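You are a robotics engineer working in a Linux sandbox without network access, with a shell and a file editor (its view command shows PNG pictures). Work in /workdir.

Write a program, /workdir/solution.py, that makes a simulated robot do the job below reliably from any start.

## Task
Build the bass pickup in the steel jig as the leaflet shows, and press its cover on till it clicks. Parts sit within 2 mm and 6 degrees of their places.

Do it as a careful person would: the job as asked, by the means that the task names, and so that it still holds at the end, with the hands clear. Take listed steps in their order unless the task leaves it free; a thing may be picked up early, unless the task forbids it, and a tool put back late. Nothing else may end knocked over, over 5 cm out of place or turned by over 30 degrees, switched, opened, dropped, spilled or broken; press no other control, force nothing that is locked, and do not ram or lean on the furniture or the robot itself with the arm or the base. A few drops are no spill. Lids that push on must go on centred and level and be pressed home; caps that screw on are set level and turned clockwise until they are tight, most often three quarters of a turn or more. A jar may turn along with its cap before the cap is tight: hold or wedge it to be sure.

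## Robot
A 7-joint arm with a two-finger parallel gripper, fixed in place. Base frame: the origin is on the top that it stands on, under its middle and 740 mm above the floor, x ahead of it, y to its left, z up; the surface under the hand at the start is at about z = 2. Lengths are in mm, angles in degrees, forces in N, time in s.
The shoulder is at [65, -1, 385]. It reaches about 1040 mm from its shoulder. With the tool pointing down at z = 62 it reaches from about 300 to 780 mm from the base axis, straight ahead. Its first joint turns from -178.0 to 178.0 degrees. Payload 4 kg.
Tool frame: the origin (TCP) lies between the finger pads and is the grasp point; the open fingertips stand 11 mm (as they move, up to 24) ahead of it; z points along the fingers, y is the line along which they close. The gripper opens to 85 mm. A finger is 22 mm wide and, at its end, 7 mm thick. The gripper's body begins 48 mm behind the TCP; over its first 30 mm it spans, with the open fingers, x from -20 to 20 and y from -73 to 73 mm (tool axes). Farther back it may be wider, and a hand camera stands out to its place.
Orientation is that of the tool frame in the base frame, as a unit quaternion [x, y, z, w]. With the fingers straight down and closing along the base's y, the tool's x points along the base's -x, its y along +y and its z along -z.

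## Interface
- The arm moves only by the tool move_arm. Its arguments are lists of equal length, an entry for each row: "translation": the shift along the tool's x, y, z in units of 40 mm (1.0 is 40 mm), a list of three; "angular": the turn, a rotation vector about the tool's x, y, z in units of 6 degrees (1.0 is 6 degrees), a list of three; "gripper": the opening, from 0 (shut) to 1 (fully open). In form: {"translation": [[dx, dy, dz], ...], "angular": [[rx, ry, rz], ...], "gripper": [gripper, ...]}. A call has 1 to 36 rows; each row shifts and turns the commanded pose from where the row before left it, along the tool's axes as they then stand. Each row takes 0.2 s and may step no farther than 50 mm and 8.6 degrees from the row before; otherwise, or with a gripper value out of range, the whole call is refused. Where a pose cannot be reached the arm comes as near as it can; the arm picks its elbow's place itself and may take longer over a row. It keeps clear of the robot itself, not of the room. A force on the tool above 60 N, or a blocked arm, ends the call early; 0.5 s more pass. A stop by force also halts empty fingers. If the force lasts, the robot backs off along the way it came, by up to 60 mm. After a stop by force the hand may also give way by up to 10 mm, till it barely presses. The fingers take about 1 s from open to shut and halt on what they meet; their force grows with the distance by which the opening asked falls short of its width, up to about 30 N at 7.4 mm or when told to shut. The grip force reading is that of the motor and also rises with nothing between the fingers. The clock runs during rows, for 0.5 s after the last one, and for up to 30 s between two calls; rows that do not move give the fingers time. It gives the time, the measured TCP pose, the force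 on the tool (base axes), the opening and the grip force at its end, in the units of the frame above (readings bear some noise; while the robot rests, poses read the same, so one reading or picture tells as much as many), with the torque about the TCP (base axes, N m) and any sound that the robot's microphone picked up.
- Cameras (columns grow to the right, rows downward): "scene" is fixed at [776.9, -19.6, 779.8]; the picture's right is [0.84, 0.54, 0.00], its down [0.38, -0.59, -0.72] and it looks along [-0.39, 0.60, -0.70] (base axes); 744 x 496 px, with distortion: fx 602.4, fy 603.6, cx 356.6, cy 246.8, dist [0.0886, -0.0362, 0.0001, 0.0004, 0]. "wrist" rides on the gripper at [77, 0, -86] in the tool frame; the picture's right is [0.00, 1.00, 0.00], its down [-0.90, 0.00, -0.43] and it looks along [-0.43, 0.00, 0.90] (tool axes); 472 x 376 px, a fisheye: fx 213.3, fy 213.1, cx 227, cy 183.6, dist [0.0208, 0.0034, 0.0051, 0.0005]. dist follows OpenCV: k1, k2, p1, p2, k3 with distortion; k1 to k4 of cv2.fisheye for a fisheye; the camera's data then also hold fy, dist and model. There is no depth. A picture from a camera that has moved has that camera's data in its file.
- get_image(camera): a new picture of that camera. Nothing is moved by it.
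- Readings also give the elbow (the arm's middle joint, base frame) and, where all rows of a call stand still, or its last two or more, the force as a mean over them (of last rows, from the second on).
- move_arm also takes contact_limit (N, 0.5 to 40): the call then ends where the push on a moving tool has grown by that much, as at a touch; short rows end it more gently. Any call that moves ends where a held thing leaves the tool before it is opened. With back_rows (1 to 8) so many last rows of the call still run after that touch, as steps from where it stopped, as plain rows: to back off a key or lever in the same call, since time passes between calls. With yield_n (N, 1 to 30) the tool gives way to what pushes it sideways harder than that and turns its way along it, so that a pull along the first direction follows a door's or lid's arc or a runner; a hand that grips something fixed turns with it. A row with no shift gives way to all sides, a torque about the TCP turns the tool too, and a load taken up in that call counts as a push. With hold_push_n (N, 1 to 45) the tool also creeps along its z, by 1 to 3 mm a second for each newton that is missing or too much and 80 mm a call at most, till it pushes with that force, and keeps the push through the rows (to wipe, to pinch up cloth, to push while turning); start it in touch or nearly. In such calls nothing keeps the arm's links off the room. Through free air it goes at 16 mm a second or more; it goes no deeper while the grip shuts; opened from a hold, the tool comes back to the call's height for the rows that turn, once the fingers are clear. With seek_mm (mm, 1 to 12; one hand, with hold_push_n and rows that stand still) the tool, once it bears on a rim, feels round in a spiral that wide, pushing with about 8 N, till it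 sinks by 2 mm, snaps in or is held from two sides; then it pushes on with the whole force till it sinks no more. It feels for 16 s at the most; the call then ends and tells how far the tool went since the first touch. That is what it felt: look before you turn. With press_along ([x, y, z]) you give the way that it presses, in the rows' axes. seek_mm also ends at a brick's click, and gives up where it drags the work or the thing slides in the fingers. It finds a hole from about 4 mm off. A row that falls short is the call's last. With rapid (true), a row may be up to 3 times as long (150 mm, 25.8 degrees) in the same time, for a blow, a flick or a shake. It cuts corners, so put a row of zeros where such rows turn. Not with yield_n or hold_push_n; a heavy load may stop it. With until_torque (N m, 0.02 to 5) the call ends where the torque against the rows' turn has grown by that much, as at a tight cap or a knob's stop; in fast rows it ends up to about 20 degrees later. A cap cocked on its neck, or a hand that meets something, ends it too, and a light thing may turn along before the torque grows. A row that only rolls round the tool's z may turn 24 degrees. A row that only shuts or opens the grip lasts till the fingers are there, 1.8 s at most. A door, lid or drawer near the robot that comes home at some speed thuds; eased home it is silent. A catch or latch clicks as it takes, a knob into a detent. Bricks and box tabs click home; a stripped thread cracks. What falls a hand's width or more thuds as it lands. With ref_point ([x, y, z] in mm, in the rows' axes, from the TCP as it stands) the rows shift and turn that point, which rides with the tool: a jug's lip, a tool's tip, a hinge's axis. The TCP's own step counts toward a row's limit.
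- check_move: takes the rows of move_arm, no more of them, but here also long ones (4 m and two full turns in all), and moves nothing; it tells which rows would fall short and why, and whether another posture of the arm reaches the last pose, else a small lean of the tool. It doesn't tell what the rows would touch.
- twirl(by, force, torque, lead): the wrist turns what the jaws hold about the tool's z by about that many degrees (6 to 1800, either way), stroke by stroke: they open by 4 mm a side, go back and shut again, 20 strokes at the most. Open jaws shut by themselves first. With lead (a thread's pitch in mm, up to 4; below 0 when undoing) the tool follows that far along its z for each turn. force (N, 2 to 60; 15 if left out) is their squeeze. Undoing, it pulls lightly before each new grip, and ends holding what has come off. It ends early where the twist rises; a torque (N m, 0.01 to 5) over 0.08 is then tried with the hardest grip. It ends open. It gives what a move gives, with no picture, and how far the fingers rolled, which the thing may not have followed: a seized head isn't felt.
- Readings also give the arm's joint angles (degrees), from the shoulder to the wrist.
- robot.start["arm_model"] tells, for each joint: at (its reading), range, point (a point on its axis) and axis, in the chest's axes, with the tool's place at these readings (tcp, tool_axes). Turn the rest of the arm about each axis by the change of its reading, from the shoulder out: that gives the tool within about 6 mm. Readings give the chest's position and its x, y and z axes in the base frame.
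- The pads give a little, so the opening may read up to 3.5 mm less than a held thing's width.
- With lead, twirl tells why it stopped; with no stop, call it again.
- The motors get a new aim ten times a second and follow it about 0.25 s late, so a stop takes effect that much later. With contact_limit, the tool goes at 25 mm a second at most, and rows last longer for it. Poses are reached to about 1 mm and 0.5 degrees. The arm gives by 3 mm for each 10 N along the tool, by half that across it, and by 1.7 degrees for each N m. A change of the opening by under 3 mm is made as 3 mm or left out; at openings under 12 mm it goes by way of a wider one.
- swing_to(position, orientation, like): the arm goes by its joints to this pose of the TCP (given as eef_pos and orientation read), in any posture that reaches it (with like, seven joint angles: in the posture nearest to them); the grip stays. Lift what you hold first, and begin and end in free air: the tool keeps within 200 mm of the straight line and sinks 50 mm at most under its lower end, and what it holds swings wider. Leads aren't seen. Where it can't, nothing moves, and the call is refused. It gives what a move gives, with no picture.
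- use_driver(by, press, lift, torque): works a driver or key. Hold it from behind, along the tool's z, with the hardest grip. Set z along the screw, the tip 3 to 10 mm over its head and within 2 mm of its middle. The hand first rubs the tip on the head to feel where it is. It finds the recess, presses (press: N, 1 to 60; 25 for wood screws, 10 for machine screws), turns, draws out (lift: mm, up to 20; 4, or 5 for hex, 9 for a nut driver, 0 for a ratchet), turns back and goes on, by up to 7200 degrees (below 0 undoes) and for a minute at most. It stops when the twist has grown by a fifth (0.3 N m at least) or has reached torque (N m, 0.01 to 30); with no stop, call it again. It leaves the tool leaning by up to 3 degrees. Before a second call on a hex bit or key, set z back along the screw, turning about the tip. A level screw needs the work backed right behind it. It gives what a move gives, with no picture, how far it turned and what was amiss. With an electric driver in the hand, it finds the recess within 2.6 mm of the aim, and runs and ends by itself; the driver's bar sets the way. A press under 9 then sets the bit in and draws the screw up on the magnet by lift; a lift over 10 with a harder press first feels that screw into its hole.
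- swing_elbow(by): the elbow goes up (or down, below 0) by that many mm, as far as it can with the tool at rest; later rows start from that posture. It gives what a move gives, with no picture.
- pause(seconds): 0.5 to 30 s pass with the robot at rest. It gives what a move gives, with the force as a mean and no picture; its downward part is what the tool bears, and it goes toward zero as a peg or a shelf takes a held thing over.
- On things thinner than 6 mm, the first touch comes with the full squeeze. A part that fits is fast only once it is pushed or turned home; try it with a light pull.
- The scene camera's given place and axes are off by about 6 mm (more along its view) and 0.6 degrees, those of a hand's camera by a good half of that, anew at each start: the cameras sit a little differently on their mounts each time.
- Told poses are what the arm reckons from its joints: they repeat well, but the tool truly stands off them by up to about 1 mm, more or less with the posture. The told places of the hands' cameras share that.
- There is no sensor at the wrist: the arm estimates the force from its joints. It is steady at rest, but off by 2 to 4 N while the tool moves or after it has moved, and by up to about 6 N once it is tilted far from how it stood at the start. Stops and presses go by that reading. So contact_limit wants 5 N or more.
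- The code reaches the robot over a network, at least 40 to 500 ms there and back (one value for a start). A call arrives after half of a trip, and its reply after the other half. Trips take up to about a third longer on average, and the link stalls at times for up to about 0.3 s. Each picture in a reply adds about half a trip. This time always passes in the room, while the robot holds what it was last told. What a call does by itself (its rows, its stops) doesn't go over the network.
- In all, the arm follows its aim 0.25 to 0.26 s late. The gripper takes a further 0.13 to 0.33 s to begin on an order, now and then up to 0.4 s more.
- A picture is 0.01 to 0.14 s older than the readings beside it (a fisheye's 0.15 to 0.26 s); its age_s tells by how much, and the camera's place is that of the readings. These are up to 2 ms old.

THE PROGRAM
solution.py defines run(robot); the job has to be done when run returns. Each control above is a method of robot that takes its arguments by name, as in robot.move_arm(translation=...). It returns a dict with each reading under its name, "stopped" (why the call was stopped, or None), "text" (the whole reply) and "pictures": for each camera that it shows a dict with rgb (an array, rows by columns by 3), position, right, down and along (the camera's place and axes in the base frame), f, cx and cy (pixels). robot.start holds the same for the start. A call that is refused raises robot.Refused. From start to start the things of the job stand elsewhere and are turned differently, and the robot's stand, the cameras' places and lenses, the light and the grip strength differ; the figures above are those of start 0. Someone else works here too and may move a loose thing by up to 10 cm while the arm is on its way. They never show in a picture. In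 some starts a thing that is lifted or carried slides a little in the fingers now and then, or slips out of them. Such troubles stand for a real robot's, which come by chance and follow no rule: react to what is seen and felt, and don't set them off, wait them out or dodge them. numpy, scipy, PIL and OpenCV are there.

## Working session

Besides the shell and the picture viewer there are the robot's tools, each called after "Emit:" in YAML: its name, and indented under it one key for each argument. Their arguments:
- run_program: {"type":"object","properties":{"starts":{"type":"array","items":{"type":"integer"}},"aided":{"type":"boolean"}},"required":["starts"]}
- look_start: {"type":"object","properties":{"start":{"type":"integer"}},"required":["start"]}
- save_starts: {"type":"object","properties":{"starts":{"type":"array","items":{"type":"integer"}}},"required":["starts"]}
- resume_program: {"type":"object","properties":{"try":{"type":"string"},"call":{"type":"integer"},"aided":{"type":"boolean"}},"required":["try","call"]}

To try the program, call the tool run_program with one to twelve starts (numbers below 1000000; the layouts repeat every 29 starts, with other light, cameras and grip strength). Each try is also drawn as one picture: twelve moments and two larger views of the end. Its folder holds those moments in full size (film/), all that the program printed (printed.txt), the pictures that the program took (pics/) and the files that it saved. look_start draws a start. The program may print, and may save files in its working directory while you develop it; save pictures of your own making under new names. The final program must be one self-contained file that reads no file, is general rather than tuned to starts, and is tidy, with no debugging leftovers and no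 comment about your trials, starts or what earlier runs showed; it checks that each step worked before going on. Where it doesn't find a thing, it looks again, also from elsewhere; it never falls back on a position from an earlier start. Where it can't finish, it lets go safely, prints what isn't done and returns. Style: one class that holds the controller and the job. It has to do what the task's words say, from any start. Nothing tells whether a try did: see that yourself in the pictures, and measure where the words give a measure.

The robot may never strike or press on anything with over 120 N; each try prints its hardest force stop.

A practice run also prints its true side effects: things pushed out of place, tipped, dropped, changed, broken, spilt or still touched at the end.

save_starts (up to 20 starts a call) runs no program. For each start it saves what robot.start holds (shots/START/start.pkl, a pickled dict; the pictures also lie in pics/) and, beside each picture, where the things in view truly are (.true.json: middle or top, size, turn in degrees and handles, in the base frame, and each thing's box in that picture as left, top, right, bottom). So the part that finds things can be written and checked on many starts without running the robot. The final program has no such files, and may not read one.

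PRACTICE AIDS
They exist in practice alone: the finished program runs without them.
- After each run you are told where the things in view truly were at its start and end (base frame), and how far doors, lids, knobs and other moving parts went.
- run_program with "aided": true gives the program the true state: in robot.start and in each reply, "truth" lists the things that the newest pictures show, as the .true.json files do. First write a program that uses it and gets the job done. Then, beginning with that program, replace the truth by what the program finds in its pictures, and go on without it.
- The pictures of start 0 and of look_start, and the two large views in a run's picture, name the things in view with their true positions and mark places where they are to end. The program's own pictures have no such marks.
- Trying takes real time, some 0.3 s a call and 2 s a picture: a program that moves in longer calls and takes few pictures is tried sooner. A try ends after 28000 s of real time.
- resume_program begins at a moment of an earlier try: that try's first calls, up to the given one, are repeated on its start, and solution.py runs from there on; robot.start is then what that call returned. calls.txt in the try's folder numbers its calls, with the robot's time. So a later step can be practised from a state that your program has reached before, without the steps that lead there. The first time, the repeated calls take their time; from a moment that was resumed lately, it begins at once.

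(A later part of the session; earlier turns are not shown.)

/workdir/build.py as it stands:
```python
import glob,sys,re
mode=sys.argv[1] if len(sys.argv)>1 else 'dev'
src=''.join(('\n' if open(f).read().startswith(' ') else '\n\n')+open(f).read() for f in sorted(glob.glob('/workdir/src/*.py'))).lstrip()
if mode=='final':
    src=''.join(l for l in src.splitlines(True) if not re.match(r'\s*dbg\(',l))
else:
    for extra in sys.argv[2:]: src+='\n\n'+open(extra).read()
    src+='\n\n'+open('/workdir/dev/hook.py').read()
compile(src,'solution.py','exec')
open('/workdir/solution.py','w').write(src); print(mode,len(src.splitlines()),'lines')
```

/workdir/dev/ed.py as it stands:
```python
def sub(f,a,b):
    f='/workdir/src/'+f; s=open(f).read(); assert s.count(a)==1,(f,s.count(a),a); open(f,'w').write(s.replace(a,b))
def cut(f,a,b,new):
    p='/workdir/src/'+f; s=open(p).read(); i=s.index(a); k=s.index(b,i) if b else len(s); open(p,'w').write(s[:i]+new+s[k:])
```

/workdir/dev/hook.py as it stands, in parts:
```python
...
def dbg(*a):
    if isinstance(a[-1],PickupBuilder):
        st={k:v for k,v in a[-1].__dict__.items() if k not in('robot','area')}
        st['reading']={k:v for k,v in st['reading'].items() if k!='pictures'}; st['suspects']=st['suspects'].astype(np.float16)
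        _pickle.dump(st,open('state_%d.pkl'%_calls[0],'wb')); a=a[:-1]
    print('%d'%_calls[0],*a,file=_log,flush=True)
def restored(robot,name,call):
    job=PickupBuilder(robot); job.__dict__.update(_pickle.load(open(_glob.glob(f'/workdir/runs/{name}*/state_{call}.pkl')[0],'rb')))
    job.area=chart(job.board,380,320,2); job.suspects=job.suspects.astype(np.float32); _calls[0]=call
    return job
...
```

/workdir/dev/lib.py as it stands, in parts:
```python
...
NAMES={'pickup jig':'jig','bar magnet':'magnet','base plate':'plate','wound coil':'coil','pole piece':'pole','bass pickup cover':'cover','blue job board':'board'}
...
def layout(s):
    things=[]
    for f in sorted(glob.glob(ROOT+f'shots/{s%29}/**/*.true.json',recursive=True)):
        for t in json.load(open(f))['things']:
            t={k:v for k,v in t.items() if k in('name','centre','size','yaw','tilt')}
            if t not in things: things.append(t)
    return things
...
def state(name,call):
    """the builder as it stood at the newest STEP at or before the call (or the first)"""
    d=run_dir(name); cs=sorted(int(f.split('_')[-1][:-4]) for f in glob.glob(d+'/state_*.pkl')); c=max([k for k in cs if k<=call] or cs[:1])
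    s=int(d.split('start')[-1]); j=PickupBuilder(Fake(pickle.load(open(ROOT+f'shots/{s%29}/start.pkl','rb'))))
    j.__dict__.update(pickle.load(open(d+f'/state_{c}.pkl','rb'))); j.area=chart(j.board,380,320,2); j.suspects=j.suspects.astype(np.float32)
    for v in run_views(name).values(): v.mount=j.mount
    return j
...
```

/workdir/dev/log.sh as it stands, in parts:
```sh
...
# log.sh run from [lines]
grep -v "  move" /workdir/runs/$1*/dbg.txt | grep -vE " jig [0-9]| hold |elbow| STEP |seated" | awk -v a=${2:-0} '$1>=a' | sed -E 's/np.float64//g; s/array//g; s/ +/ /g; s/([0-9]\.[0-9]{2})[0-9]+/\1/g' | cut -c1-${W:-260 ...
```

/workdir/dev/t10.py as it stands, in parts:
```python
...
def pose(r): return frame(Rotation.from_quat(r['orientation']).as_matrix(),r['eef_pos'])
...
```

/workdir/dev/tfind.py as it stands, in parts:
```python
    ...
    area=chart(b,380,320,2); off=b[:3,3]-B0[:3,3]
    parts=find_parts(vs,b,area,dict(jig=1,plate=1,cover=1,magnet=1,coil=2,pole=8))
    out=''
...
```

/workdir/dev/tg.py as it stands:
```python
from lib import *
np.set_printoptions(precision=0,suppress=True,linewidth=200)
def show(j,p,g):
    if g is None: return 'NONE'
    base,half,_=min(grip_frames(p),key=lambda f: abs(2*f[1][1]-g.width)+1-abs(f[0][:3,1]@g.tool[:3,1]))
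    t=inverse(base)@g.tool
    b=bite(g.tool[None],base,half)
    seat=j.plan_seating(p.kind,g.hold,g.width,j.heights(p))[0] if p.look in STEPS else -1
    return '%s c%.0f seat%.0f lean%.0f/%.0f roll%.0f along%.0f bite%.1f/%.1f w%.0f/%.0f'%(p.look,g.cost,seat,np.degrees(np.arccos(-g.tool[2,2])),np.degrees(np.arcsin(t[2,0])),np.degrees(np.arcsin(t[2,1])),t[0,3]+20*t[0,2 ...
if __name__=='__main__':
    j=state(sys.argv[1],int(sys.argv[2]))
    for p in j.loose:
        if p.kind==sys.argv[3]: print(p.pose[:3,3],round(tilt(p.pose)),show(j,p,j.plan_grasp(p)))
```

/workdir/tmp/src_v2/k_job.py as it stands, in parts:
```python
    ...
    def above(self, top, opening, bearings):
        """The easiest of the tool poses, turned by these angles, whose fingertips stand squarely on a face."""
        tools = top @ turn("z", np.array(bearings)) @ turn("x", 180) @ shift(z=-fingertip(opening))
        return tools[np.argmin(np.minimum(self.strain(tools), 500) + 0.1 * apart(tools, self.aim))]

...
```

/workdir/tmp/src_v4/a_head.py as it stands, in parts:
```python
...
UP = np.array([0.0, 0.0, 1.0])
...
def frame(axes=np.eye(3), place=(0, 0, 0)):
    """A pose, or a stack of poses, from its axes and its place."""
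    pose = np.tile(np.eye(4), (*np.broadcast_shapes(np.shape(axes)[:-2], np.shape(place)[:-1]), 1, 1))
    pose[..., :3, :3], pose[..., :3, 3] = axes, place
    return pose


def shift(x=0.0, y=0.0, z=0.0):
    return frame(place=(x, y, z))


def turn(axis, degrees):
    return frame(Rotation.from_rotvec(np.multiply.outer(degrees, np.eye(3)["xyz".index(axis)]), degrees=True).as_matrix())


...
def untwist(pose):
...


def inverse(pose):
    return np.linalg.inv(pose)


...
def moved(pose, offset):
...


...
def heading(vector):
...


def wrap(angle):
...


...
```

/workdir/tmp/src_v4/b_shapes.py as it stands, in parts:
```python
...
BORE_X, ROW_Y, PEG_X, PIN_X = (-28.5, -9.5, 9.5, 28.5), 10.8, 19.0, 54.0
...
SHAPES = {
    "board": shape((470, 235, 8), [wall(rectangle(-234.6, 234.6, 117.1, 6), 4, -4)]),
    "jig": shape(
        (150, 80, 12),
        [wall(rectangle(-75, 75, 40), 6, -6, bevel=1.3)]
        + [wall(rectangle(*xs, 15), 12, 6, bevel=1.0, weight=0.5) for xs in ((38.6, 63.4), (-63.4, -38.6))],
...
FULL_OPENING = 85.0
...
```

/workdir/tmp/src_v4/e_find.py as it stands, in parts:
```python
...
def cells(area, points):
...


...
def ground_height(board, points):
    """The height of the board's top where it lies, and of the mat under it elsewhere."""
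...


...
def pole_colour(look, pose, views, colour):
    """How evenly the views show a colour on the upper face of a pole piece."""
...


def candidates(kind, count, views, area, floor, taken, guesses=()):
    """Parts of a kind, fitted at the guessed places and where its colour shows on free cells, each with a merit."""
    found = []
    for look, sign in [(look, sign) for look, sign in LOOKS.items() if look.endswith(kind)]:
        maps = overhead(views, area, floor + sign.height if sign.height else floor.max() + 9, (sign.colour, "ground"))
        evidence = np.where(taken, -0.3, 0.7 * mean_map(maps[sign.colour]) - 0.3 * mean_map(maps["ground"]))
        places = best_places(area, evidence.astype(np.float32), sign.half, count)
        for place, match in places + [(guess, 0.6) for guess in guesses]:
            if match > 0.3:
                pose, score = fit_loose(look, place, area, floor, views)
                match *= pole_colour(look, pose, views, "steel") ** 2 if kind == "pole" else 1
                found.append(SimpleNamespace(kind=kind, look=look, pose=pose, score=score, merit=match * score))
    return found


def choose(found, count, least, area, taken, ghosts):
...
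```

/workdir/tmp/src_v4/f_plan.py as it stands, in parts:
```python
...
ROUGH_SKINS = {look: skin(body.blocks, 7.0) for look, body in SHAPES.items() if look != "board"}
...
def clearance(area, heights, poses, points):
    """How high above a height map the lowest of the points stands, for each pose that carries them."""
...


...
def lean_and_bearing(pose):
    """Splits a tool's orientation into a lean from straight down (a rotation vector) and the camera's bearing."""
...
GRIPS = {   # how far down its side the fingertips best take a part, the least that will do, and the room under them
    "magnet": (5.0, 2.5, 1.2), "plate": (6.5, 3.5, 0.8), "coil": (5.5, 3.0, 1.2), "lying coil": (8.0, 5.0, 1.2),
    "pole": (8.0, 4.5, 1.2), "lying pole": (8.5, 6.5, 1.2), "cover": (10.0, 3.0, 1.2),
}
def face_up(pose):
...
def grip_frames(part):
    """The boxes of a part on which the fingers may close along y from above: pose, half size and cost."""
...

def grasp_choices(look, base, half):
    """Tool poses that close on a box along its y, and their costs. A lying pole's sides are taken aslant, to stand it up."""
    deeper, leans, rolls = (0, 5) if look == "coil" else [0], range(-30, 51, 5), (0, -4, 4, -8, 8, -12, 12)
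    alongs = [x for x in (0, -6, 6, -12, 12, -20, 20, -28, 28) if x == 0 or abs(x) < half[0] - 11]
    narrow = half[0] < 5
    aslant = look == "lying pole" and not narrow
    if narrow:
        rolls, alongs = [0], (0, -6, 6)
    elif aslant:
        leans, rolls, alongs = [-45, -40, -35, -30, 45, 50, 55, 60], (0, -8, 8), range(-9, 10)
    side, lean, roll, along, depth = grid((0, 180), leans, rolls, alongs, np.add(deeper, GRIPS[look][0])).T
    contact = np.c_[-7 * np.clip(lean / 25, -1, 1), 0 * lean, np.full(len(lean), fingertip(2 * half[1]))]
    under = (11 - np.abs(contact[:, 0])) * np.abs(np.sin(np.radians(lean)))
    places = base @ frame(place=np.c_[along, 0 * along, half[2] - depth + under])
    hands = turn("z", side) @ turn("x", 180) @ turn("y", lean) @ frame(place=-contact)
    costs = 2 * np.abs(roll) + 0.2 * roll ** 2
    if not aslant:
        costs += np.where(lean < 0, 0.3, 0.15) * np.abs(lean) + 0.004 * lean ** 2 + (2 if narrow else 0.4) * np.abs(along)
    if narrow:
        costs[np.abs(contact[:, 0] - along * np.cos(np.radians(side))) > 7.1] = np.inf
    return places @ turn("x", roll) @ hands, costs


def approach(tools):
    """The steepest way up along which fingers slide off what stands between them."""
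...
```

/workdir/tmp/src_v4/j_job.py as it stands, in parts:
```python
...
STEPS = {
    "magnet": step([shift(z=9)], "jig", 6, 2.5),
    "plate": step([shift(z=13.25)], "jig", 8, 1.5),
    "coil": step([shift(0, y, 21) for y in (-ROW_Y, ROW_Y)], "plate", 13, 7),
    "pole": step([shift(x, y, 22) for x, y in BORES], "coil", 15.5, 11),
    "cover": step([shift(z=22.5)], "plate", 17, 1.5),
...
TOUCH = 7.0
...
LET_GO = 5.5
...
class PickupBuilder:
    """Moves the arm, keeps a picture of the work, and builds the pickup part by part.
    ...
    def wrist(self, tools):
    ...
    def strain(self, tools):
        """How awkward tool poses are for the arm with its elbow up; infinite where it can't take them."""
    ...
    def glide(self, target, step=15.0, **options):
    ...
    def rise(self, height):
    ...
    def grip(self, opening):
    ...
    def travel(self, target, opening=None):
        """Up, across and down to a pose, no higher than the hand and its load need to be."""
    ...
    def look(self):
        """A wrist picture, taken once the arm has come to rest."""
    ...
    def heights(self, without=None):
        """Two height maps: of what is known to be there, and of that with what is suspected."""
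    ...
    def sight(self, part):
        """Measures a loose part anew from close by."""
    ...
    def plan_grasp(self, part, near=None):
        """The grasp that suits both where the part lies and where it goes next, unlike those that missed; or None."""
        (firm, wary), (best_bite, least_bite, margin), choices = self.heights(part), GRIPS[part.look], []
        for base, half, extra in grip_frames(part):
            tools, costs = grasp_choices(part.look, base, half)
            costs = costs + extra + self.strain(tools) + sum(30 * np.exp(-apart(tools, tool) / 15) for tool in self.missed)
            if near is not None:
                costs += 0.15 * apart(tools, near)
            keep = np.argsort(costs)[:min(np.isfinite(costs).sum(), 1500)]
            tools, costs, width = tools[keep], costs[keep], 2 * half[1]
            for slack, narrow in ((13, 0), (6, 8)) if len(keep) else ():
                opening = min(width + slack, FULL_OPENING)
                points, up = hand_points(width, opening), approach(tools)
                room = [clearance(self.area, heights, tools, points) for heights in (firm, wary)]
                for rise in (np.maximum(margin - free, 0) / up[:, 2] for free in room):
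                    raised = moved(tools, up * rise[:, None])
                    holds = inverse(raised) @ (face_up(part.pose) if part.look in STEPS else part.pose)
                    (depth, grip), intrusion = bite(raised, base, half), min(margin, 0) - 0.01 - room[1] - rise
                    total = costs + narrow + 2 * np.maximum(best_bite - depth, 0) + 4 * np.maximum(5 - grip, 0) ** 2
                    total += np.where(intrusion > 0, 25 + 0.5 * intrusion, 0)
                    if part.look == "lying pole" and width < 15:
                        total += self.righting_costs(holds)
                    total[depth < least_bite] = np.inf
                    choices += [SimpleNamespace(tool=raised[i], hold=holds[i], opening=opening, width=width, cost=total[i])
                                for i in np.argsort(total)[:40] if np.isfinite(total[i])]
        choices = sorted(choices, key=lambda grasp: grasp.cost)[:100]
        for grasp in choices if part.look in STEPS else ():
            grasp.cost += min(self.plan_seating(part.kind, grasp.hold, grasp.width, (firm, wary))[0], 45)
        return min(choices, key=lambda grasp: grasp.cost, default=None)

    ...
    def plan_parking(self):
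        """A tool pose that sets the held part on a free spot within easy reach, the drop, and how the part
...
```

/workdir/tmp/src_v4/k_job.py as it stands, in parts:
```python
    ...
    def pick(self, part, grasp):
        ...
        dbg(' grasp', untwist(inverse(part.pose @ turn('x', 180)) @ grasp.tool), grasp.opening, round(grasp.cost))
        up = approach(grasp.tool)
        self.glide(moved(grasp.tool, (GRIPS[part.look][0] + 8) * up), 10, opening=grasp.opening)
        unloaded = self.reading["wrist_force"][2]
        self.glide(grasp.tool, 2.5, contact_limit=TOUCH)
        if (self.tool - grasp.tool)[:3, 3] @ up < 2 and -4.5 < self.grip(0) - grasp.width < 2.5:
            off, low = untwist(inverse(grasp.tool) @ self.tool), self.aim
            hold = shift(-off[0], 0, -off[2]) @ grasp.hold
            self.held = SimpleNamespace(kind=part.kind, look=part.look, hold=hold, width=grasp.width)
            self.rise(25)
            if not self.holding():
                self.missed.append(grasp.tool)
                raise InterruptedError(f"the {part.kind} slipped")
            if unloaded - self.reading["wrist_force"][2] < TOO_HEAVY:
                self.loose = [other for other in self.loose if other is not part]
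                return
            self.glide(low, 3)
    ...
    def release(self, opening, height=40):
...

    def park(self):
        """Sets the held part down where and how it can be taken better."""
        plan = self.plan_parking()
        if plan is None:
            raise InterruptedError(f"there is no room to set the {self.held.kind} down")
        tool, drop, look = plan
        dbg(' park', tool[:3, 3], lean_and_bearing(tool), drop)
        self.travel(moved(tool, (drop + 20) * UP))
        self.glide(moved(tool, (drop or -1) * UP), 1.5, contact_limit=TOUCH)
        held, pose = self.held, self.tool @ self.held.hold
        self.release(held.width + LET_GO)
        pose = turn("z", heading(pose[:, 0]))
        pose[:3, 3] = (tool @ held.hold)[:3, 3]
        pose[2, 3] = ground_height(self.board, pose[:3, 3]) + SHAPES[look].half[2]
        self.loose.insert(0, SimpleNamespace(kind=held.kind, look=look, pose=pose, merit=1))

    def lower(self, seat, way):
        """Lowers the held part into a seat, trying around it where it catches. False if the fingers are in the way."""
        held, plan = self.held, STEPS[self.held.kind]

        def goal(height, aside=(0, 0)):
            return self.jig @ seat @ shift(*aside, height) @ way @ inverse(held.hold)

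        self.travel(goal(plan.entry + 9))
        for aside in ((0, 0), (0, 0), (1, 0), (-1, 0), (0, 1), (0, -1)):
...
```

View /workdir/runs/023_start119/pics/000_scene.png

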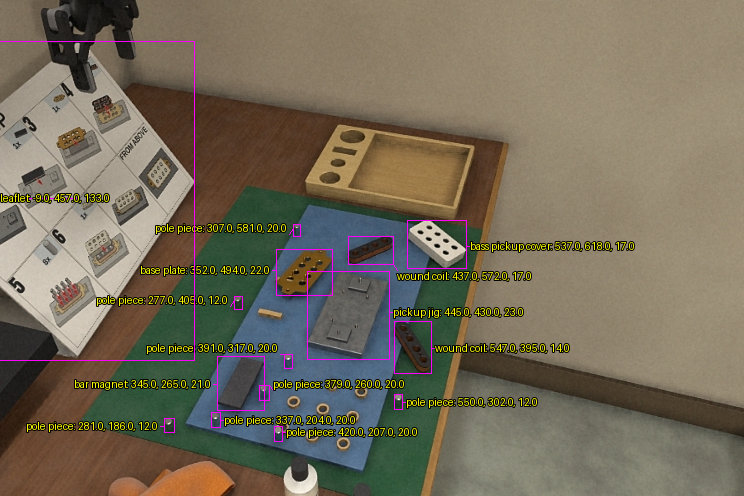

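```bash
cd /workdir/dev && cat > /tmp/t.py <<'E'
import sys; sys.path.insert(0,'/workdir/dev')
from tg import *
j=state('022_start119',236)
p=j.loose[0]; print(p.pose, j.shoulder, j.links)
(firm, wary), (best_bite, least_bite, margin) = j.heights(p), GRIPS[p.look]
for base,half,extra in grip_frames(p):
    tools,costs=grasp_choices(p.look,base,half)
    st=j.strain(tools); w=np.linalg.norm(j.wrist(tools),axis=1)
    print(len(tools),np.isfinite(st).sum(),w.min())
    i=np.argsort(w)[:8]
    for k in i:
        t=inverse(base)@tools[k]
        print(round(w[k]),'lean%.0f/%.0f roll%.0f'%(np.degrees(np.arccos(-tools[k,2,2])),np.degrees(np.arcsin(t[2,0])),np.degrees(np.arcsin(t[2,1]))),t[:3,3],st[k])
print(heading(p.pose[:,0]),heading(p.pose[:,3]-np.r_[j.shoulder,0]),np.linalg.norm((p.pose[:3,3]-j.shoulder)[:2]))
for s in range(29):
    L=layout(s)
    print(s,[(NAMES[t['name']],int(np.hypot(t['centre'][0]-65,t['centre'][1])),int(wrap(2*(t['yaw']-np.degrees(np.arctan2(t['centre'][1],t['centre'][0]-65))))/2)) for t in L if t['name'] in NAMES and np.hypot(t['centre'][0]-65,t['centre'][1])>720])
E
python /tmp/t.py
```

```text
[[ -1.  -1.   0. 537.]
 [  1.  -1.  -0. 619.]
 [  0.   0.   1.  18.]
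 [  0.   0.   0.   1.]] [ 60.  -0. 385.] [421. 314. 310.]
2142 0 732.5831162799475
733 lean11/-15 roll12 [29.  4. 21.] inf
733 lean11/15 roll-12 [29.  4. 21.] inf
733 lean11/-15 roll12 [21.  4. 21.] inf
733 lean11/15 roll-12 [21.  4. 21.] inf
733 lean8/10 roll-12 [29.  4. 20.] inf
733 lean8/-10 roll12 [29.  4. 20.] inf
733 lean11/-15 roll12 [13.  4. 21.] inf
733 lean11/15 roll-12 [13.  4. 21.] inf
148.84365003512568 52.35961195721641 781.4645906918653
0 [('coil', 793, -45)]
1 [('coil', 757, -14)]
2 [('coil', 743, 72)]
3 [('cover', 777, -83)]
4 [('coil', 784, -40), ('coil', 743, -50)]
5 [('coil', 787, 86), ('coil', 729, 81)]
6 [('coil', 720, -41), ('coil', 749, -24)]
7 [('coil', 747, 30)]
8 [('coil', 739, -43), ('coil', 842, -23), ('cover', 723, -42)]
9 [('coil', 788, 51)]
10 [('coil', 794, 68), ('coil', 729, -5), ('cover', 760, 13)]
11 [('coil', 841, -17), ('coil', 769, 25)]
12 [('coil', 796, -46), ('pole', 755, -43), ('pole', 729, -57), ('cover', 751, -35)]
13 [('coil', 760, 20), ('pole', 771, -72), ('cover', 822, -57)]
14 [('pole', 778, -18)]
15 [('coil', 764, 35), ('coil', 720, -77)]
16 [('coil', 748, -45), ('pole', 831, 9), ('cover', 792, -52)]
17 [('coil', 770, 19), ('coil', 835, 71), ('pole', 728, 45), ('cover', 764, -43)]
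18 [('coil', 850, -29), ('coil', 769, 25), ('cover', 738, 19)]
19 [('coil', 821, 8), ('pole', 723, -53)]
20 [('coil', 816, 24), ('coil', 767, -48), ('cover', 739, 28)]
21 [('coil', 766, -65), ('coil', 862, -70), ('cover', 807, 0)]
22 [('coil', 793, 76), ('coil', 794, 52), ('pole', 772, -75)]
23 []
24 [('cover', 781, 16)]
25 [('coil', 771, 25), ('coil', 794, 22), ('cover', 738, 17)]
26 [('coil', 812, -12), ('coil', 780, 84), ('cover', 748, 66)]
27 [('coil', 735, 58), ('coil', 739, 20)]
28 [('coil', 823, 78), ('coil', 720, 33), ('pole', 727, -57), ('cover', 806, 41)]
```

```bash
cd /workdir/dev && cat ed.py && cat > /tmp/x.py <<'E'
_gf=grip_frames
def grip_frames(part):
    fr=_gf(part)
    if part.look=='cover':
        pose,half,_=fr[0]
        for a in (-30,-18,18,30):
            c,t=np.cos(np.radians(a)),abs(np.tan(np.radians(a)))
            fr.append((pose@turn('z',a),np.array([11.5,half[1]/c+11*t,half[2]]),30+abs(a)))
    return fr
def run(robot):
    job=restored(robot,'022_start119',217); part=job.loose[0]
    g=job.plan_grasp(part)
    job.travel(moved(g.tool,45*approach(g.tool)),g.opening); job.sight(part); g=job.plan_grasp(part,g.tool)
    print(g.cost,g.width,g.opening,untwist(inverse(part.pose@turn('x',180))@g.tool))
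    job.glide(moved(g.tool,18*approach(g.tool)),10,opening=g.opening); job.look()
    job.glide(g.tool,2.5,contact_limit=TOUCH); job.look()
    print(job.grip(0),job.reading['wrist_force']); job.look(); print(job.reading['grip_width'])
    job.rise(25); job.look(); print(job.reading['grip_width'],job.reading['wrist_force'])
E
cat > /tmp/t.py <<'E'
import sys; sys.path.insert(0,'/workdir/dev')
import lib
from tg import *
g=lib.plan_g=j=None
j=state('022_start119',217); G=PickupBuilder.plan_grasp.__globals__
exec(open('/tmp/x.py').read(),G)
p=j.loose[0]; g=j.plan_grasp(p); print(g.cost,g.width,g.opening,untwist(inverse(p.pose@turn('x',180))@g.tool))
E
python /tmp/t.py; cd ..; python build.py dev /tmp/x.py
```

```text
def sub(f,a,b):
    f='/workdir/src/'+f; s=open(f).read(); assert s.count(a)==1,(f,s.count(a),a); open(f,'w').write(s.replace(a,b))
def cut(f,a,b,new):
    p='/workdir/src/'+f; s=open(p).read(); i=s.index(a); k=s.index(b,i) if b else len(s); open(p,'w').write(s[:i]+new+s[k:])
99.98625968286697 68.82015208740339 81.82015208740339 [  3.  -2. -18. -45.  12. 144.]
dev 1474 lines
```

Emit:
resume_program:
  try: "022_start119"
  call: 217
  aided: true

```text
start 119: the program ran to its end; ended at 430 s after 16 calls; force stops 0; side effects: bp cover is still touched; picture: runs/024_start119/film.png
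truly, at the start (base frame, mm): pickup jig middle [445.0, 430.0, 23.0], turned 90.0 degrees; bar magnet middle [345.0, 265.0, 21.0], turned 90.0 degrees; base plate middle [352.0, 494.0, 22.0], turned -99.0 degrees; wound coil middle [547.0, 395.0, 14.0], turned -47.0 degrees; wound coil middle [437.0, 572.0, 17.0], turned 48.0 degrees; pole piece middle [281.0, 186.0, 12.0], turned -87.0 degrees; pole piece middle [337.0, 204.0, 20.0], turned -170.0 degrees; pole piece middle [420.0, 207.0, 20.0], turned 91.0 degrees; pole piece middle [379.0, 260.0, 20.0], turned -96.0 degrees; pole piece middle [550.0, 302.0, 12.0], turned 137.0 degrees; pole piece middle [307.0, 581.0, 20.0], turned 51.0 degrees; pole piece middle [391.0, 317.0, 20.0], turned 167.0 degrees; pole piece middle [277.0, 405.0, 12.0], turned 27.0 degrees; bass pickup cover middle [537.0, 618.0, 17.0], turned 149.0 degrees; leaflet middle [-9.0, 457.0, 133.0], turned 94.0 degrees
truly, at the end (base frame, mm): pickup jig middle [445.0, 430.0, 23.0], turned 90.0 degrees; base plate middle [446.0, 431.0, 34.0], turned -90.0 degrees; wound coil middle [456.0, 431.0, 37.0], turned 89.0 degrees; wound coil middle [435.0, 431.0, 37.0], turned 89.0 degrees; pole piece middle [435.0, 403.0, 38.0], turned -121.0 degrees; pole piece middle [456.0, 402.0, 38.0], turned -178.0 degrees; pole piece middle [435.0, 460.0, 38.0], turned 115.0 degrees; pole piece middle [435.0, 441.0, 38.0], turned -11.0 degrees; pole piece middle [457.0, 421.0, 38.0], turned -167.0 degrees; pole piece middle [457.0, 440.0, 38.0], turned 71.0 degrees; pole piece middle [457.0, 460.0, 38.0], turned -147.0 degrees; pole piece middle [435.0, 422.0, 38.0], turned -21.0 degrees; bass pickup cover middle [537.0, 618.0, 42.0], turned 179.0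 degrees; blue job board middle [415.0, 430.0, 10.0], turned 90.0 degrees; maple caddy middle [415.0, 808.0, 13.0], turned 90.0 degrees
101.26465152585146 68.82015208740339 81.82015208740339 [  3.21  -1.85 -17.79 -45.39  12.16 143.94]
48.4 [-0.2, -3.0, 1.0]
48.4
48.4 [-1.6, -0.8, -1.5]
```

```bash
cd /workdir && diff -rq src tmp/src_v4; cat runs/024_start119/dbg.txt | cut -c1-200; cd dev && cat vcalls.py && ls ../runs/024_start119/pics
```

```text
218   move 10 [535.87 618.16  81.44] [ 0.72  0.04  0.18 -0.15  0.01  0.02] [ 70  80  40  33 -18  58 -59] 412.9 82.5 [-0.3, -0.8, 1.2]   
219   elbow [ 66  78  22  32   1  57 -66] 414.7 None
221  sighted cover 0.95 [-0.99  0.22 -0.79  0.41  0.35 -0.14]
222   move 3 [536.45 617.93  53.55] [-0.69  0.14  0.15 -0.06  0.06 -0.01] [ 66  81  23  30   1  57 -67] 417.8 82.5 [-0.4, 0.3, 0.7]   
225   move 8 [536.45 617.84  35.55] [-0.82  0.34  0.87 -0.06 -0.08 -0.01] [ 66  83  23  29   1  56 -67] 421.6 82.5 [-0.3, 0.4, -0.2]   
228   move 1 [536.35 617.74  35.2 ] [ 0.17 -0.57 -0.03  0.16 -0.06  0.16] [ 66  83  23  30   1  55 -67] 425.4 48.4 [-0.2, -3.0, 1.0]   
231   move 5 [536.39 617.91  60.23] [-1.21  0.13 -0.23 -0.   -0.04  0.08] [ 66  81  22  31   1  56 -67] 428.7 48.4 [-1.4, -1.3, -1.7]   
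from lib import *
# usage: vcalls.py run call... [-b x0,y0,x1,y1] [-z zoom] [-n cols]
a=sys.argv[1:]; box=(116,90,356,330); z=2; n=3
for f in('-b','-z','-n'):
    if f in a:
        i=a.index(f); v=a[i+1]; del a[i:i+2]
        if f=='-b': box=tuple(map(int,v.split(',')))
        elif f=='-z': z=float(v)
        else: n=int(v)
d=glob.glob(ROOT+f'runs/{a[0]}*')[0]
V={v.call:v for v in tap_views(d+'/tap.pkl')}
if len(a)==1: print(list(V)); sys.exit()
ims=[]
for c in map(int,a[1:]):
    c=min(V,key=lambda k:abs(k-c)) if c>=0 else sorted(V)[c]
    im=cv2.resize(np.ascontiguousarray(V[c].lens['rgb'][box[1]:box[3],box[0]:box[2],::-1]),None,fx=z,fy=z,interpolation=cv2.INTER_CUBIC)
    cv2.putText(im,str(c),(5,20),0,0.7,(0,255,255),2); ims.append(im)
cv2.imwrite(ROOT+'tmp/a.png',tile(ims,n))
258_wrist.json
258_wrist.png
261_wrist.json
261_wrist.png
264_wrist.json
264_wrist.png
267_wrist.json
267_wrist.png
270_wrist.json
270_wrist.png
```

```bash
cd /workdir/dev && python vcalls.py 024_start119 -5 -3 -2 -1 -z 1.5 -n 4 -b 110,70,350,330
```

```text
(no output)
```

View /workdir/tmp/a.png

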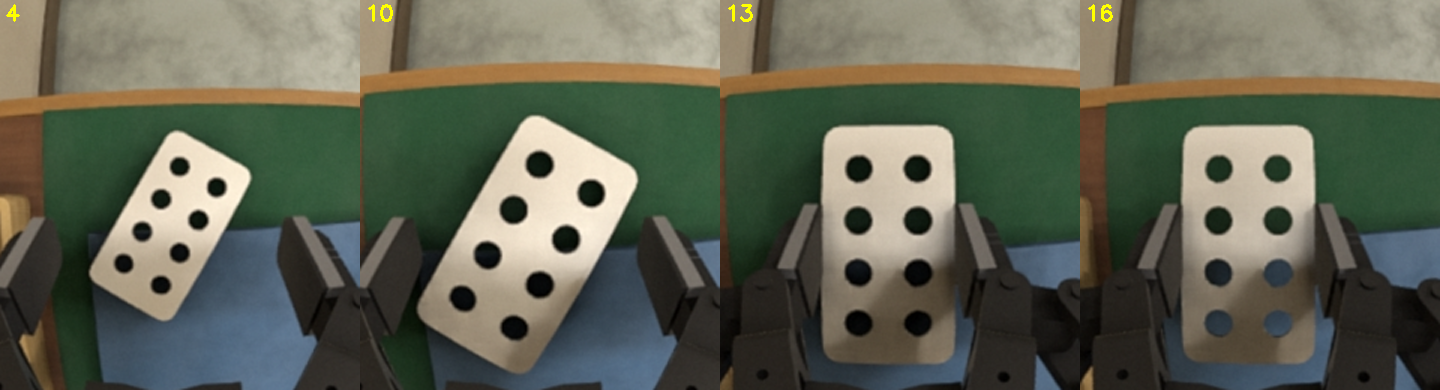

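```bash
cd /workdir && grep -v "  move" runs/022_start122/dbg.txt | awk '$1>=63 && $1<=158' | sed -E 's/np.float64//g; s/array//g; s/ +/ /g' | cut -c1-420; cd dev; python vcalls.py 022_start122 66 88 91 94 97 110 134 137 140 143 -z 1 -n 4 -b 56,20,416,340
```

```text
63 felt -0.5 -0.2
63 STEP coil 2 112.5
66 sighted coil 0.2 [ 7.24 5.5 -0.46 -19.94 -10.68 -1.16]
66 SETBACK the coil is not where it was
85 jig 0.87 [-0.41 0.32 -0.18 -0.07 -0.03 -0.12]
85 survey cover 278,639,17 t0 0.77; coil 476,593,16 t0 0.72; pole 503,441,12 t2 0.63; pole 226,396,11 t3 0.59; pole 254,258,19 t2 0.58; pole 297,383,19 t3 0.56; pole 226,482,11 t1 0.56; pole 461,467,20 t0 0.55; pole 361,362,19 t0 0.54; coil 387,609,16 t1 0.51; pole 386,354,19 t0 0.48;
94 jig 0.82 [ 0.61 -0.11 -0.25 -0.04 0.03 0.08]
94 on jig coil [-140. 4. -13.] t55 s0.61 m0.33; coil [ 0. -14. 7.] t24 s0.46 m0.27; coil [-0. 11. 7.] t2 s0.44 m0.26; coil [-134. -3. -13.] t55 s0.66 m0.26; coil [-1. 12. 22.] t0 s0.28 m0.23;
94 STEP coil 2 175.5
97 sighted coil 0.78 [-0.07 0.97 0.22 0.11 0.46 -0.06]
97 grasp [ 1.39 0. -21.44 15.69 0. -179.32] 33.8 7
104 hold 0.52 [ 0.22 -0.03 -0.6 -0.02 0.39 -0.33]
104 jig 0.84 [-0.01 -0.07 0.14 0. 0.01 -0.07]
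107 hold 0.56 [-0.05 0.04 -0.03 0.23 -0.81 -0.02]
107 seat coil drop 0.0 gap 1.4 [-0.81 -0.11 0.91 0.11 -0.63 0.08]
111 jig 0.73 [-0.09 0.13 0.03 -0.04 -0.02 -0.04]
111 seated 0.66 [ 0.13 0.46 -0.05 -0.01 -0.01 -0.3 ]
112 felt -0.1 0.4
112 STEP coil 1 213.6
112 SETBACK there is no room to grasp the coil
131 jig 0.81 [-0.38 0.15 -0.09 -0.05 -0.09 -0.04]
131 survey cover 279,639,18 t0 0.76; pole 255,257,19 t3 0.65; pole 297,382,19 t2 0.63; pole 226,482,10 t1 0.60; pole 503,441,12 t2 0.60; pole 461,467,20 t1 0.60; pole 361,361,19 t2 0.58; pole 225,396,10 t2 0.55; pole 386,353,19 t0 0.53; coil 387,609,16 t1 0.51;
140 jig 0.77 [ 0.43 -0.22 -0.42 0. -0.01 0. ]
140 on jig coil [ -0. -10. 20.] t0 s0.77 m0.46; coil [-0. 10. 7.] t4 s0.51 m0.30; coil [-0. 12. 22.] t0 s0.29 m0.23; coil [-129. -7. -10.] t55 s0.61 m0.22; coil [-119. 8. 3.] t53 s0.48 m0.19;
140 STEP coil 1 267.7
143 sighted coil 0.75 [ 0.22 0.5 0.04 -0.41 -0.22 -0.1 ]
143 grasp [ 0. 0. -24.89 -0. 0. -180. ] 33.8 11
150 hold 0.74 [-0.72 -0.05 0.35 0.33 -0.7 0.07]
150 jig 0.73 [ 0.18 -0.05 0.34 0.01 0.02 0.09]
153 hold 0.78 [ 0.35 -0.04 -0.52 0.16 0.7 -0.14]
153 seat coil drop 6.0 gap 6.5 [-0.24 -0.54 6.12 -0.23 0.54 0.13]
157 jig 0.68 [-0.38 -0.26 0.43 0.12 0.02 -0.28]
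157 seated 0.61 [ 0.47 -0.21 -0.04 -0. -0.01 -0.19]
158 felt -0.8 -0.4
158 STEP pole 8 298.7
```

View /workdir/tmp/a.png

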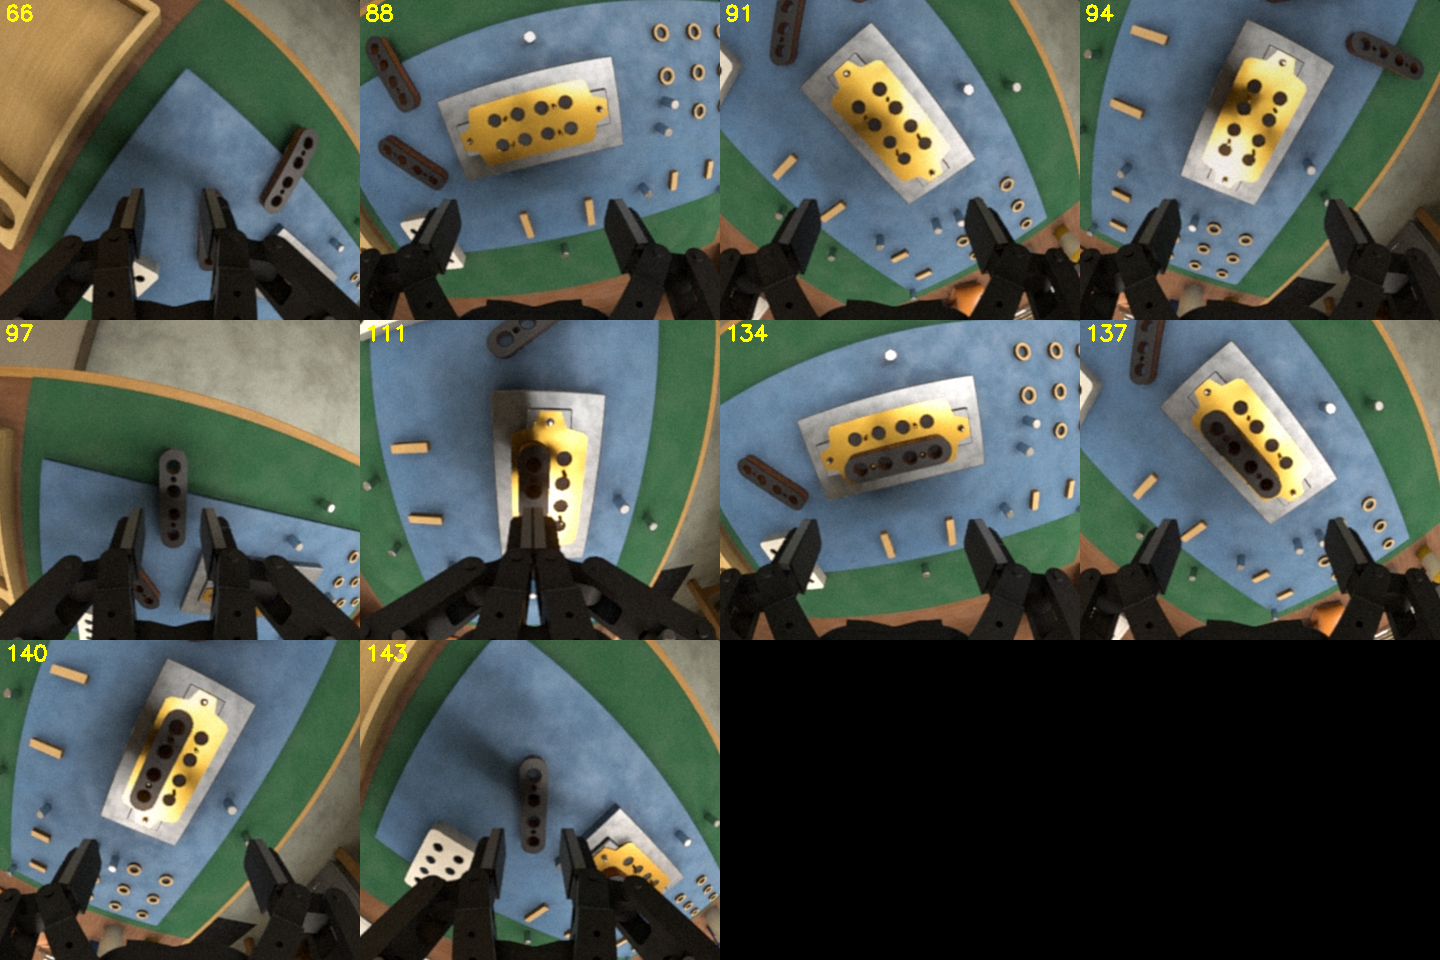

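```bash
cd /workdir/dev && cat > /tmp/e.py <<'E'
import sys; sys.path.insert(0,'/workdir/dev')
from ed import *
cut('f_plan.py','def grip_frames(part):','def grasp_choices','''def grip_frames(part):
    """The boxes of a part on which the fingers may close along y from above.

    Each has a pose, a half size, a cost, and the angle by which the closing fingers swing the part round.
    """
    pose, half = face_up(part.pose), SHAPES[part.look].half
    if part.look == "pole":
        return [(pose @ turn("z", angle), half, 0, 0) for angle in range(0, 180, 15)]
    if part.look == "lying coil":
        return [(face_up(part.pose @ turn("x", 90)), half[[0, 2, 1]], 0, 0)]
    frames = [(pose, half, 0, 0)]
    if part.look == "plate":
        pegs, slant = np.array([1.5, np.hypot(PEG_X, ROW_Y) + 1.5, 4.6]), np.degrees(np.arctan2(PEG_X, ROW_Y))
        return frames + [(pose @ shift(z=5.9) @ turn("z", angle), pegs, 20, 0) for angle in (slant, -slant)]
    if part.look != "cover":
        frames.append((pose @ turn("z", 90), half[[1, 0, 2]], 75 if part.look == "coil" else 60, 0))
    for swing in (-32, -18, 18, 32) if part.look != "lying pole" else ():
        span = (half[1] + 11 * abs(np.sin(np.radians(swing)))) / np.cos(np.radians(swing))
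        frames.append((pose @ turn("z", swing), np.array([11, span, half[2]]), 30 + 0.7 * abs(swing), swing))
    return frames


''')
sub('j_job.py','''        for base, half, extra in grip_frames(part):
            tools, costs''','''        for base, half, extra, swing in grip_frames(part):
            lying = (face_up(part.pose) if part.look in STEPS else part.pose) @ turn("z", swing)
            if swing and clearance(self.area, firm, lying, ROUGH_SKINS[part.look]) < -5:
                continue
            tools, costs''')
sub('j_job.py','''tools, costs, width = tools[keep], costs[keep], 2 * half[1]''','''tools, costs, width = tools[keep], costs[keep], 2 * (SHAPES[part.look].half if swing else half)[1]''')
sub('j_job.py','''opening = min(width + slack, FULL_OPENING)''','''opening = min(2 * half[1] + slack, FULL_OPENING)''')
sub('j_job.py','''inverse(raised) @ (face_up(part.pose) if part.look in STEPS else part.pose)''','''inverse(raised) @ lying''')
sub('e_find.py','''                match *= pole_colour(look, pose, views, "steel") ** 2 if kind == "pole" else 1
                found.append(SimpleNamespace(kind=kind, look=look, pose=pose, score=score, merit=match * score))
''','''                match *= pole_colour(look, pose, views, "steel") ** 2 if kind == "pole" else 1
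                sunk = floor[cells(area, pose[:3, 3])] + SHAPES[look].half.min() - pose[2, 3]
                if sunk < (20 if kind == "cover" else 7):   # only the hollow cover fits over other things
                    found.append(SimpleNamespace(kind=kind, look=look, pose=pose, score=score, merit=match * score))
''')
E
python /tmp/e.py
sed -i 's/base,half,_=min(grip_frames(p),key=lambda f: abs(2\*f\[1\]\[1\]-g.width)+1-abs(f\[0\]\[:3,1\]@g.tool\[:3,1\]))/base,half,_,sw=min(grip_frames(p),key=lambda f: 1-abs(f[0][:3,1]@g.tool[:3,1])+(0 if f[3] else abs(2*f[1][1]-g.width)))/; s/w%.0f\/%.0f.%(p.look/w%.0f\/%.0f sw%d'"'"'%(p.look/; s/g.width,g.opening)$/g.width,g.opening,sw)/' tg.py
cat > tcov.py <<'E'
from tg import *
j=state('022_start119',217); p=j.loose[0]; j.suspects=j.suspects*0
for kind in ('cover','coil'):
  if kind=='coil': j.built=j.built[:3]
  for r in (760,790,820,850):
    for ang in (30,60,75,90):
      out=[]
      for tl in (0,8):
        b=62; c=np.array([60+r*np.cos(np.radians(b)),r*np.sin(np.radians(b)),2+SHAPES[kind].half[2]+tl/2])
        pose=frame(place=c)@turn('z',b)@turn('y',tl)@turn('z',ang)
        q=SimpleNamespace(kind=kind,look=kind,pose=pose,merit=1); j.loose=[q]
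        out.append(show(j,q,j.plan_grasp(q)))
      print(r,ang,' | '.join(out))
E
python tg.py 022_start119 217 cover; time python tcov.py
```

```text
[537. 618.  18.] 9 cover c94 seat11 lean21/-30 roll0 along-8 bite10.0/7.7 w49/84 sw32
760 30 cover c13 seat6 lean15/15 roll0 along10 bite10.0/8.5 w49/62 sw0 | cover c25 seat12 lean14/20 roll0 along-1 bite10.0/7.9 w49/62 sw0
760 60 cover c30 seat6 lean25/-25 roll0 along6 bite7.4/4.7 w49/62 sw0 | cover c72 seatinf lean41/45 roll0 along4 bite10.0/5.8 w49/62 sw0
760 75 cover c98 seat5 lean20/-20 roll-4 along-15 bite3.5/1.8 w49/62 sw0 | cover c88 seat11 lean25/-30 roll0 along8 bite9.4/7.1 w49/84 sw-32
760 90 NONE | cover c121 seatinf lean36/40 roll0 along8 bite10.0/6.6 w49/84 sw-32
790 30 cover c18 seat11 lean20/20 roll0 along5 bite10.0/7.9 w49/62 sw0 | cover c35 seat24 lean23/30 roll0 along6 bite10.0/6.8 w49/62 sw0
790 60 cover c45 seat7 lean25/-25 roll-4 along6 bite8.3/5.6 w49/62 sw0 | cover c87 seat25 lean23/30 roll0 along8 bite10.0/7.7 w49/84 sw-32
790 75 cover c112 seat5 lean16/-10 roll-12 along15 bite3.8/2.8 w49/62 sw0 | cover c101 seat31 lean30/35 roll0 along8 bite10.0/7.4 w49/84 sw-32
790 90 cover c168 seat30 lean35/35 roll0 along-8 bite3.2/1.5 w49/84 sw32 | cover c178 seatinf lean31/35 roll8 along8 bite5.0/2.8 w49/84 sw-32
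820 30 cover c32 seat19 lean25/25 roll0 along6 bite10.0/7.3 w49/62 sw0 | cover c47 seat30 lean28/35 roll0 along5 bite10.0/6.4 w49/62 sw0
820 60 cover c85 seat11 lean30/-30 roll0 along7 bite10.0/7.7 w49/71 sw-18 | cover c99 seat31 lean28/35 roll0 along8 bite10.0/7.4 w49/84 sw-32
820 75 cover c99 seat31 lean35/35 roll0 along8 bite10.0/7.4 w49/84 sw-32 | cover c120 seatinf lean44/50 roll0 along8 bite10.0/5.9 w49/84 sw-32
820 90 NONE | NONE
850 30 cover c44 seat30 lean35/35 roll0 along5 bite10.0/6.4 w49/62 sw0 | cover c64 seatinf lean38/45 roll0 along4 bite10.0/5.8 w49/62 sw0
850 60 cover c97 seat31 lean35/35 roll0 along8 bite10.0/7.4 w49/84 sw-32 | cover c116 seatinf lean38/45 roll0 along8 bite10.0/6.4 w49/84 sw-32
850 75 cover c123 seatinf lean45/45 roll0 along8 bite10.0/6.4 w49/84 sw-32 | cover c189 seatinf lean39/44 roll8 along8 bite5.0/2.4 w49/84 sw-32
850 90 NONE | NONE
760 30 coil c16 seat9 lean15/15 roll0 along9 bite10.5/9.0 w21/34 sw0 | coil c23 seat10 lean14/20 roll0 along4 bite7.9/5.7 w21/34 sw0
760 60 coil c39 seat9 lean30/-30 roll0 along16 bite8.2/5.0 w21/27 sw0 | coil c55 seat16 lean26/-30 roll-4 along4 bite8.5/5.3 w21/34 sw0
760 75 coil c58 seat6 lean21/-20 roll-8 along32 bite6.5/4.8 w21/34 sw0 | coil c84 seat17 lean20/25 roll0 along5 bite8.5/6.6 w21/51 sw-32
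760 90 coil c96 seat4 lean10/10 roll0 along-4 bite4.4/3.5 w83/85 sw0 | coil c88 seat8 lean12/20 roll0 along-8 bite9.2/7.7 w83/85 sw0
790 30 coil c16 seat10 lean20/20 roll0 along4 bite10.5/8.4 w21/34 sw0 | coil c33 seat23 lean23/30 roll0 along4 bite10.5/7.3 w21/34 sw0
790 60 coil c41 seat6 lean25/-25 roll-4 along5 bite9.8/7.1 w21/34 sw0 | coil c85 seat23 lean23/30 roll0 along5 bite10.5/8.3 w21/51 sw-32
790 75 coil c72 seat5 lean19/-15 roll-12 along3 bite6.1/4.5 w21/34 sw0 | coil c99 seat29 lean30/35 roll0 along4 bite10.5/7.9 w21/51 sw-32
790 90 coil c88 seat8 lean20/20 roll0 along-8 bite10.5/9.0 w83/85 sw0 | coil c99 seat15 lean17/25 roll0 along-10 bite10.5/8.9 w83/85 sw0
820 30 coil c30 seat17 lean25/25 roll0 along5 bite10.5/7.8 w21/34 sw0 | coil c45 seat29 lean28/35 roll0 along4 bite10.5/6.8 w21/34 sw0
820 60 coil c81 seat25 lean31/-30 roll-8 along-2 bite8.4/5.3 w21/34 sw0 | coil c96 seat29 lean28/35 roll0 along4 bite10.5/7.9 w21/51 sw-32
820 75 coil c94 seat10 lean30/-30 roll0 along5 bite10.5/8.3 w21/51 sw-32 | coil c111 seat25 lean27/35 roll0 along-10 bite10.5/7.9 w83/85 sw0
820 90 coil c97 seat15 lean25/25 roll0 along-10 bite10.5/8.9 w83/85 sw0 | coil c108 seat20 lean22/30 roll0 along-10 bite10.5/8.3 w83/85 sw0
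850 30 coil c42 seat29 lean35/35 roll0 along4 bite10.5/6.8 w21/34 sw0 | coil c63 seat32 lean28/35 roll0 along-24 bite10.5/6.8 w21/34 sw0
850 60 coil c93 seat29 lean35/35 roll0 along4 bite10.5/7.9 w21/51 sw-32 | coil c114 seatinf lean38/45 roll0 along3 bite10.5/6.8 w21/51 sw-32
850 75 coil c108 seat20 lean30/30 roll0 along-10 bite10.5/8.3 w83/85 sw0 | coil c121 seat32 lean32/40 roll0 along-11 bite10.5/7.5 w83/85 sw0
850 90 coil c104 seat20 lean30/30 roll0 along-10 bite10.5/8.3 w83/85 sw0 | coil c118 seat25 lean27/35 roll0 along-10 bite10.5/7.9 w83/85 sw0
real	0m7.923s
user	0m7.887s
sys	0m0.316s
```

```bash
cd /workdir/dev && cat > /tmp/e.py <<'E'
import sys; sys.path.insert(0,'/workdir/dev')
from ed import *
sub('f_plan.py','(-32, -18, 18, 32)','(-36, -27, -18, 18, 27, 36)')
sub('k_job.py','''hold=hold, width=grasp.width)''','''hold=hold, width=grasp.width, origin=low)''')
cut('k_job.py','    def park(self):','    def lower','''    def park(self):
        """Sets the held part down where and how it can be taken better, or else back where it was."""
        held = self.held
        tool, drop, look = self.plan_parking() or (held.origin, 0, None)
        dbg(' park', tool[:3, 3], lean_and_bearing(tool), drop)
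        self.travel(moved(tool, (drop + 20) * UP))
        self.glide(moved(tool, (drop or -1) * UP), 1.5, contact_limit=TOUCH)
        pose = turn("z", heading((self.tool @ held.hold)[:, 0]))
        self.release(held.width + LET_GO)
        if look is None:
            self.missed.append(tool)
            raise InterruptedError(f"there is no room to set the {held.kind} down elsewhere")
        pose[:3, 3] = (tool @ held.hold)[:3, 3]
        pose[2, 3] = ground_height(self.board, pose[:3, 3]) + SHAPES[look].half[2]
        self.loose.insert(0, SimpleNamespace(kind=held.kind, look=look, pose=pose, merit=1))

''')
E
python /tmp/e.py; sed -i 's/cover=1,magnet=1,coil=2,pole=8))/cover=1,magnet=1,coil=2,pole=8),None,[])/' tfind.py; python tg.py 022_start119 217 cover; cd ..; python build.py dev
```

```text
[537. 618.  18.] 9 cover c94 seat25 lean21/30 roll0 along-9 bite10.0/7.7 w49/85 sw36
dev 1466 lines
```

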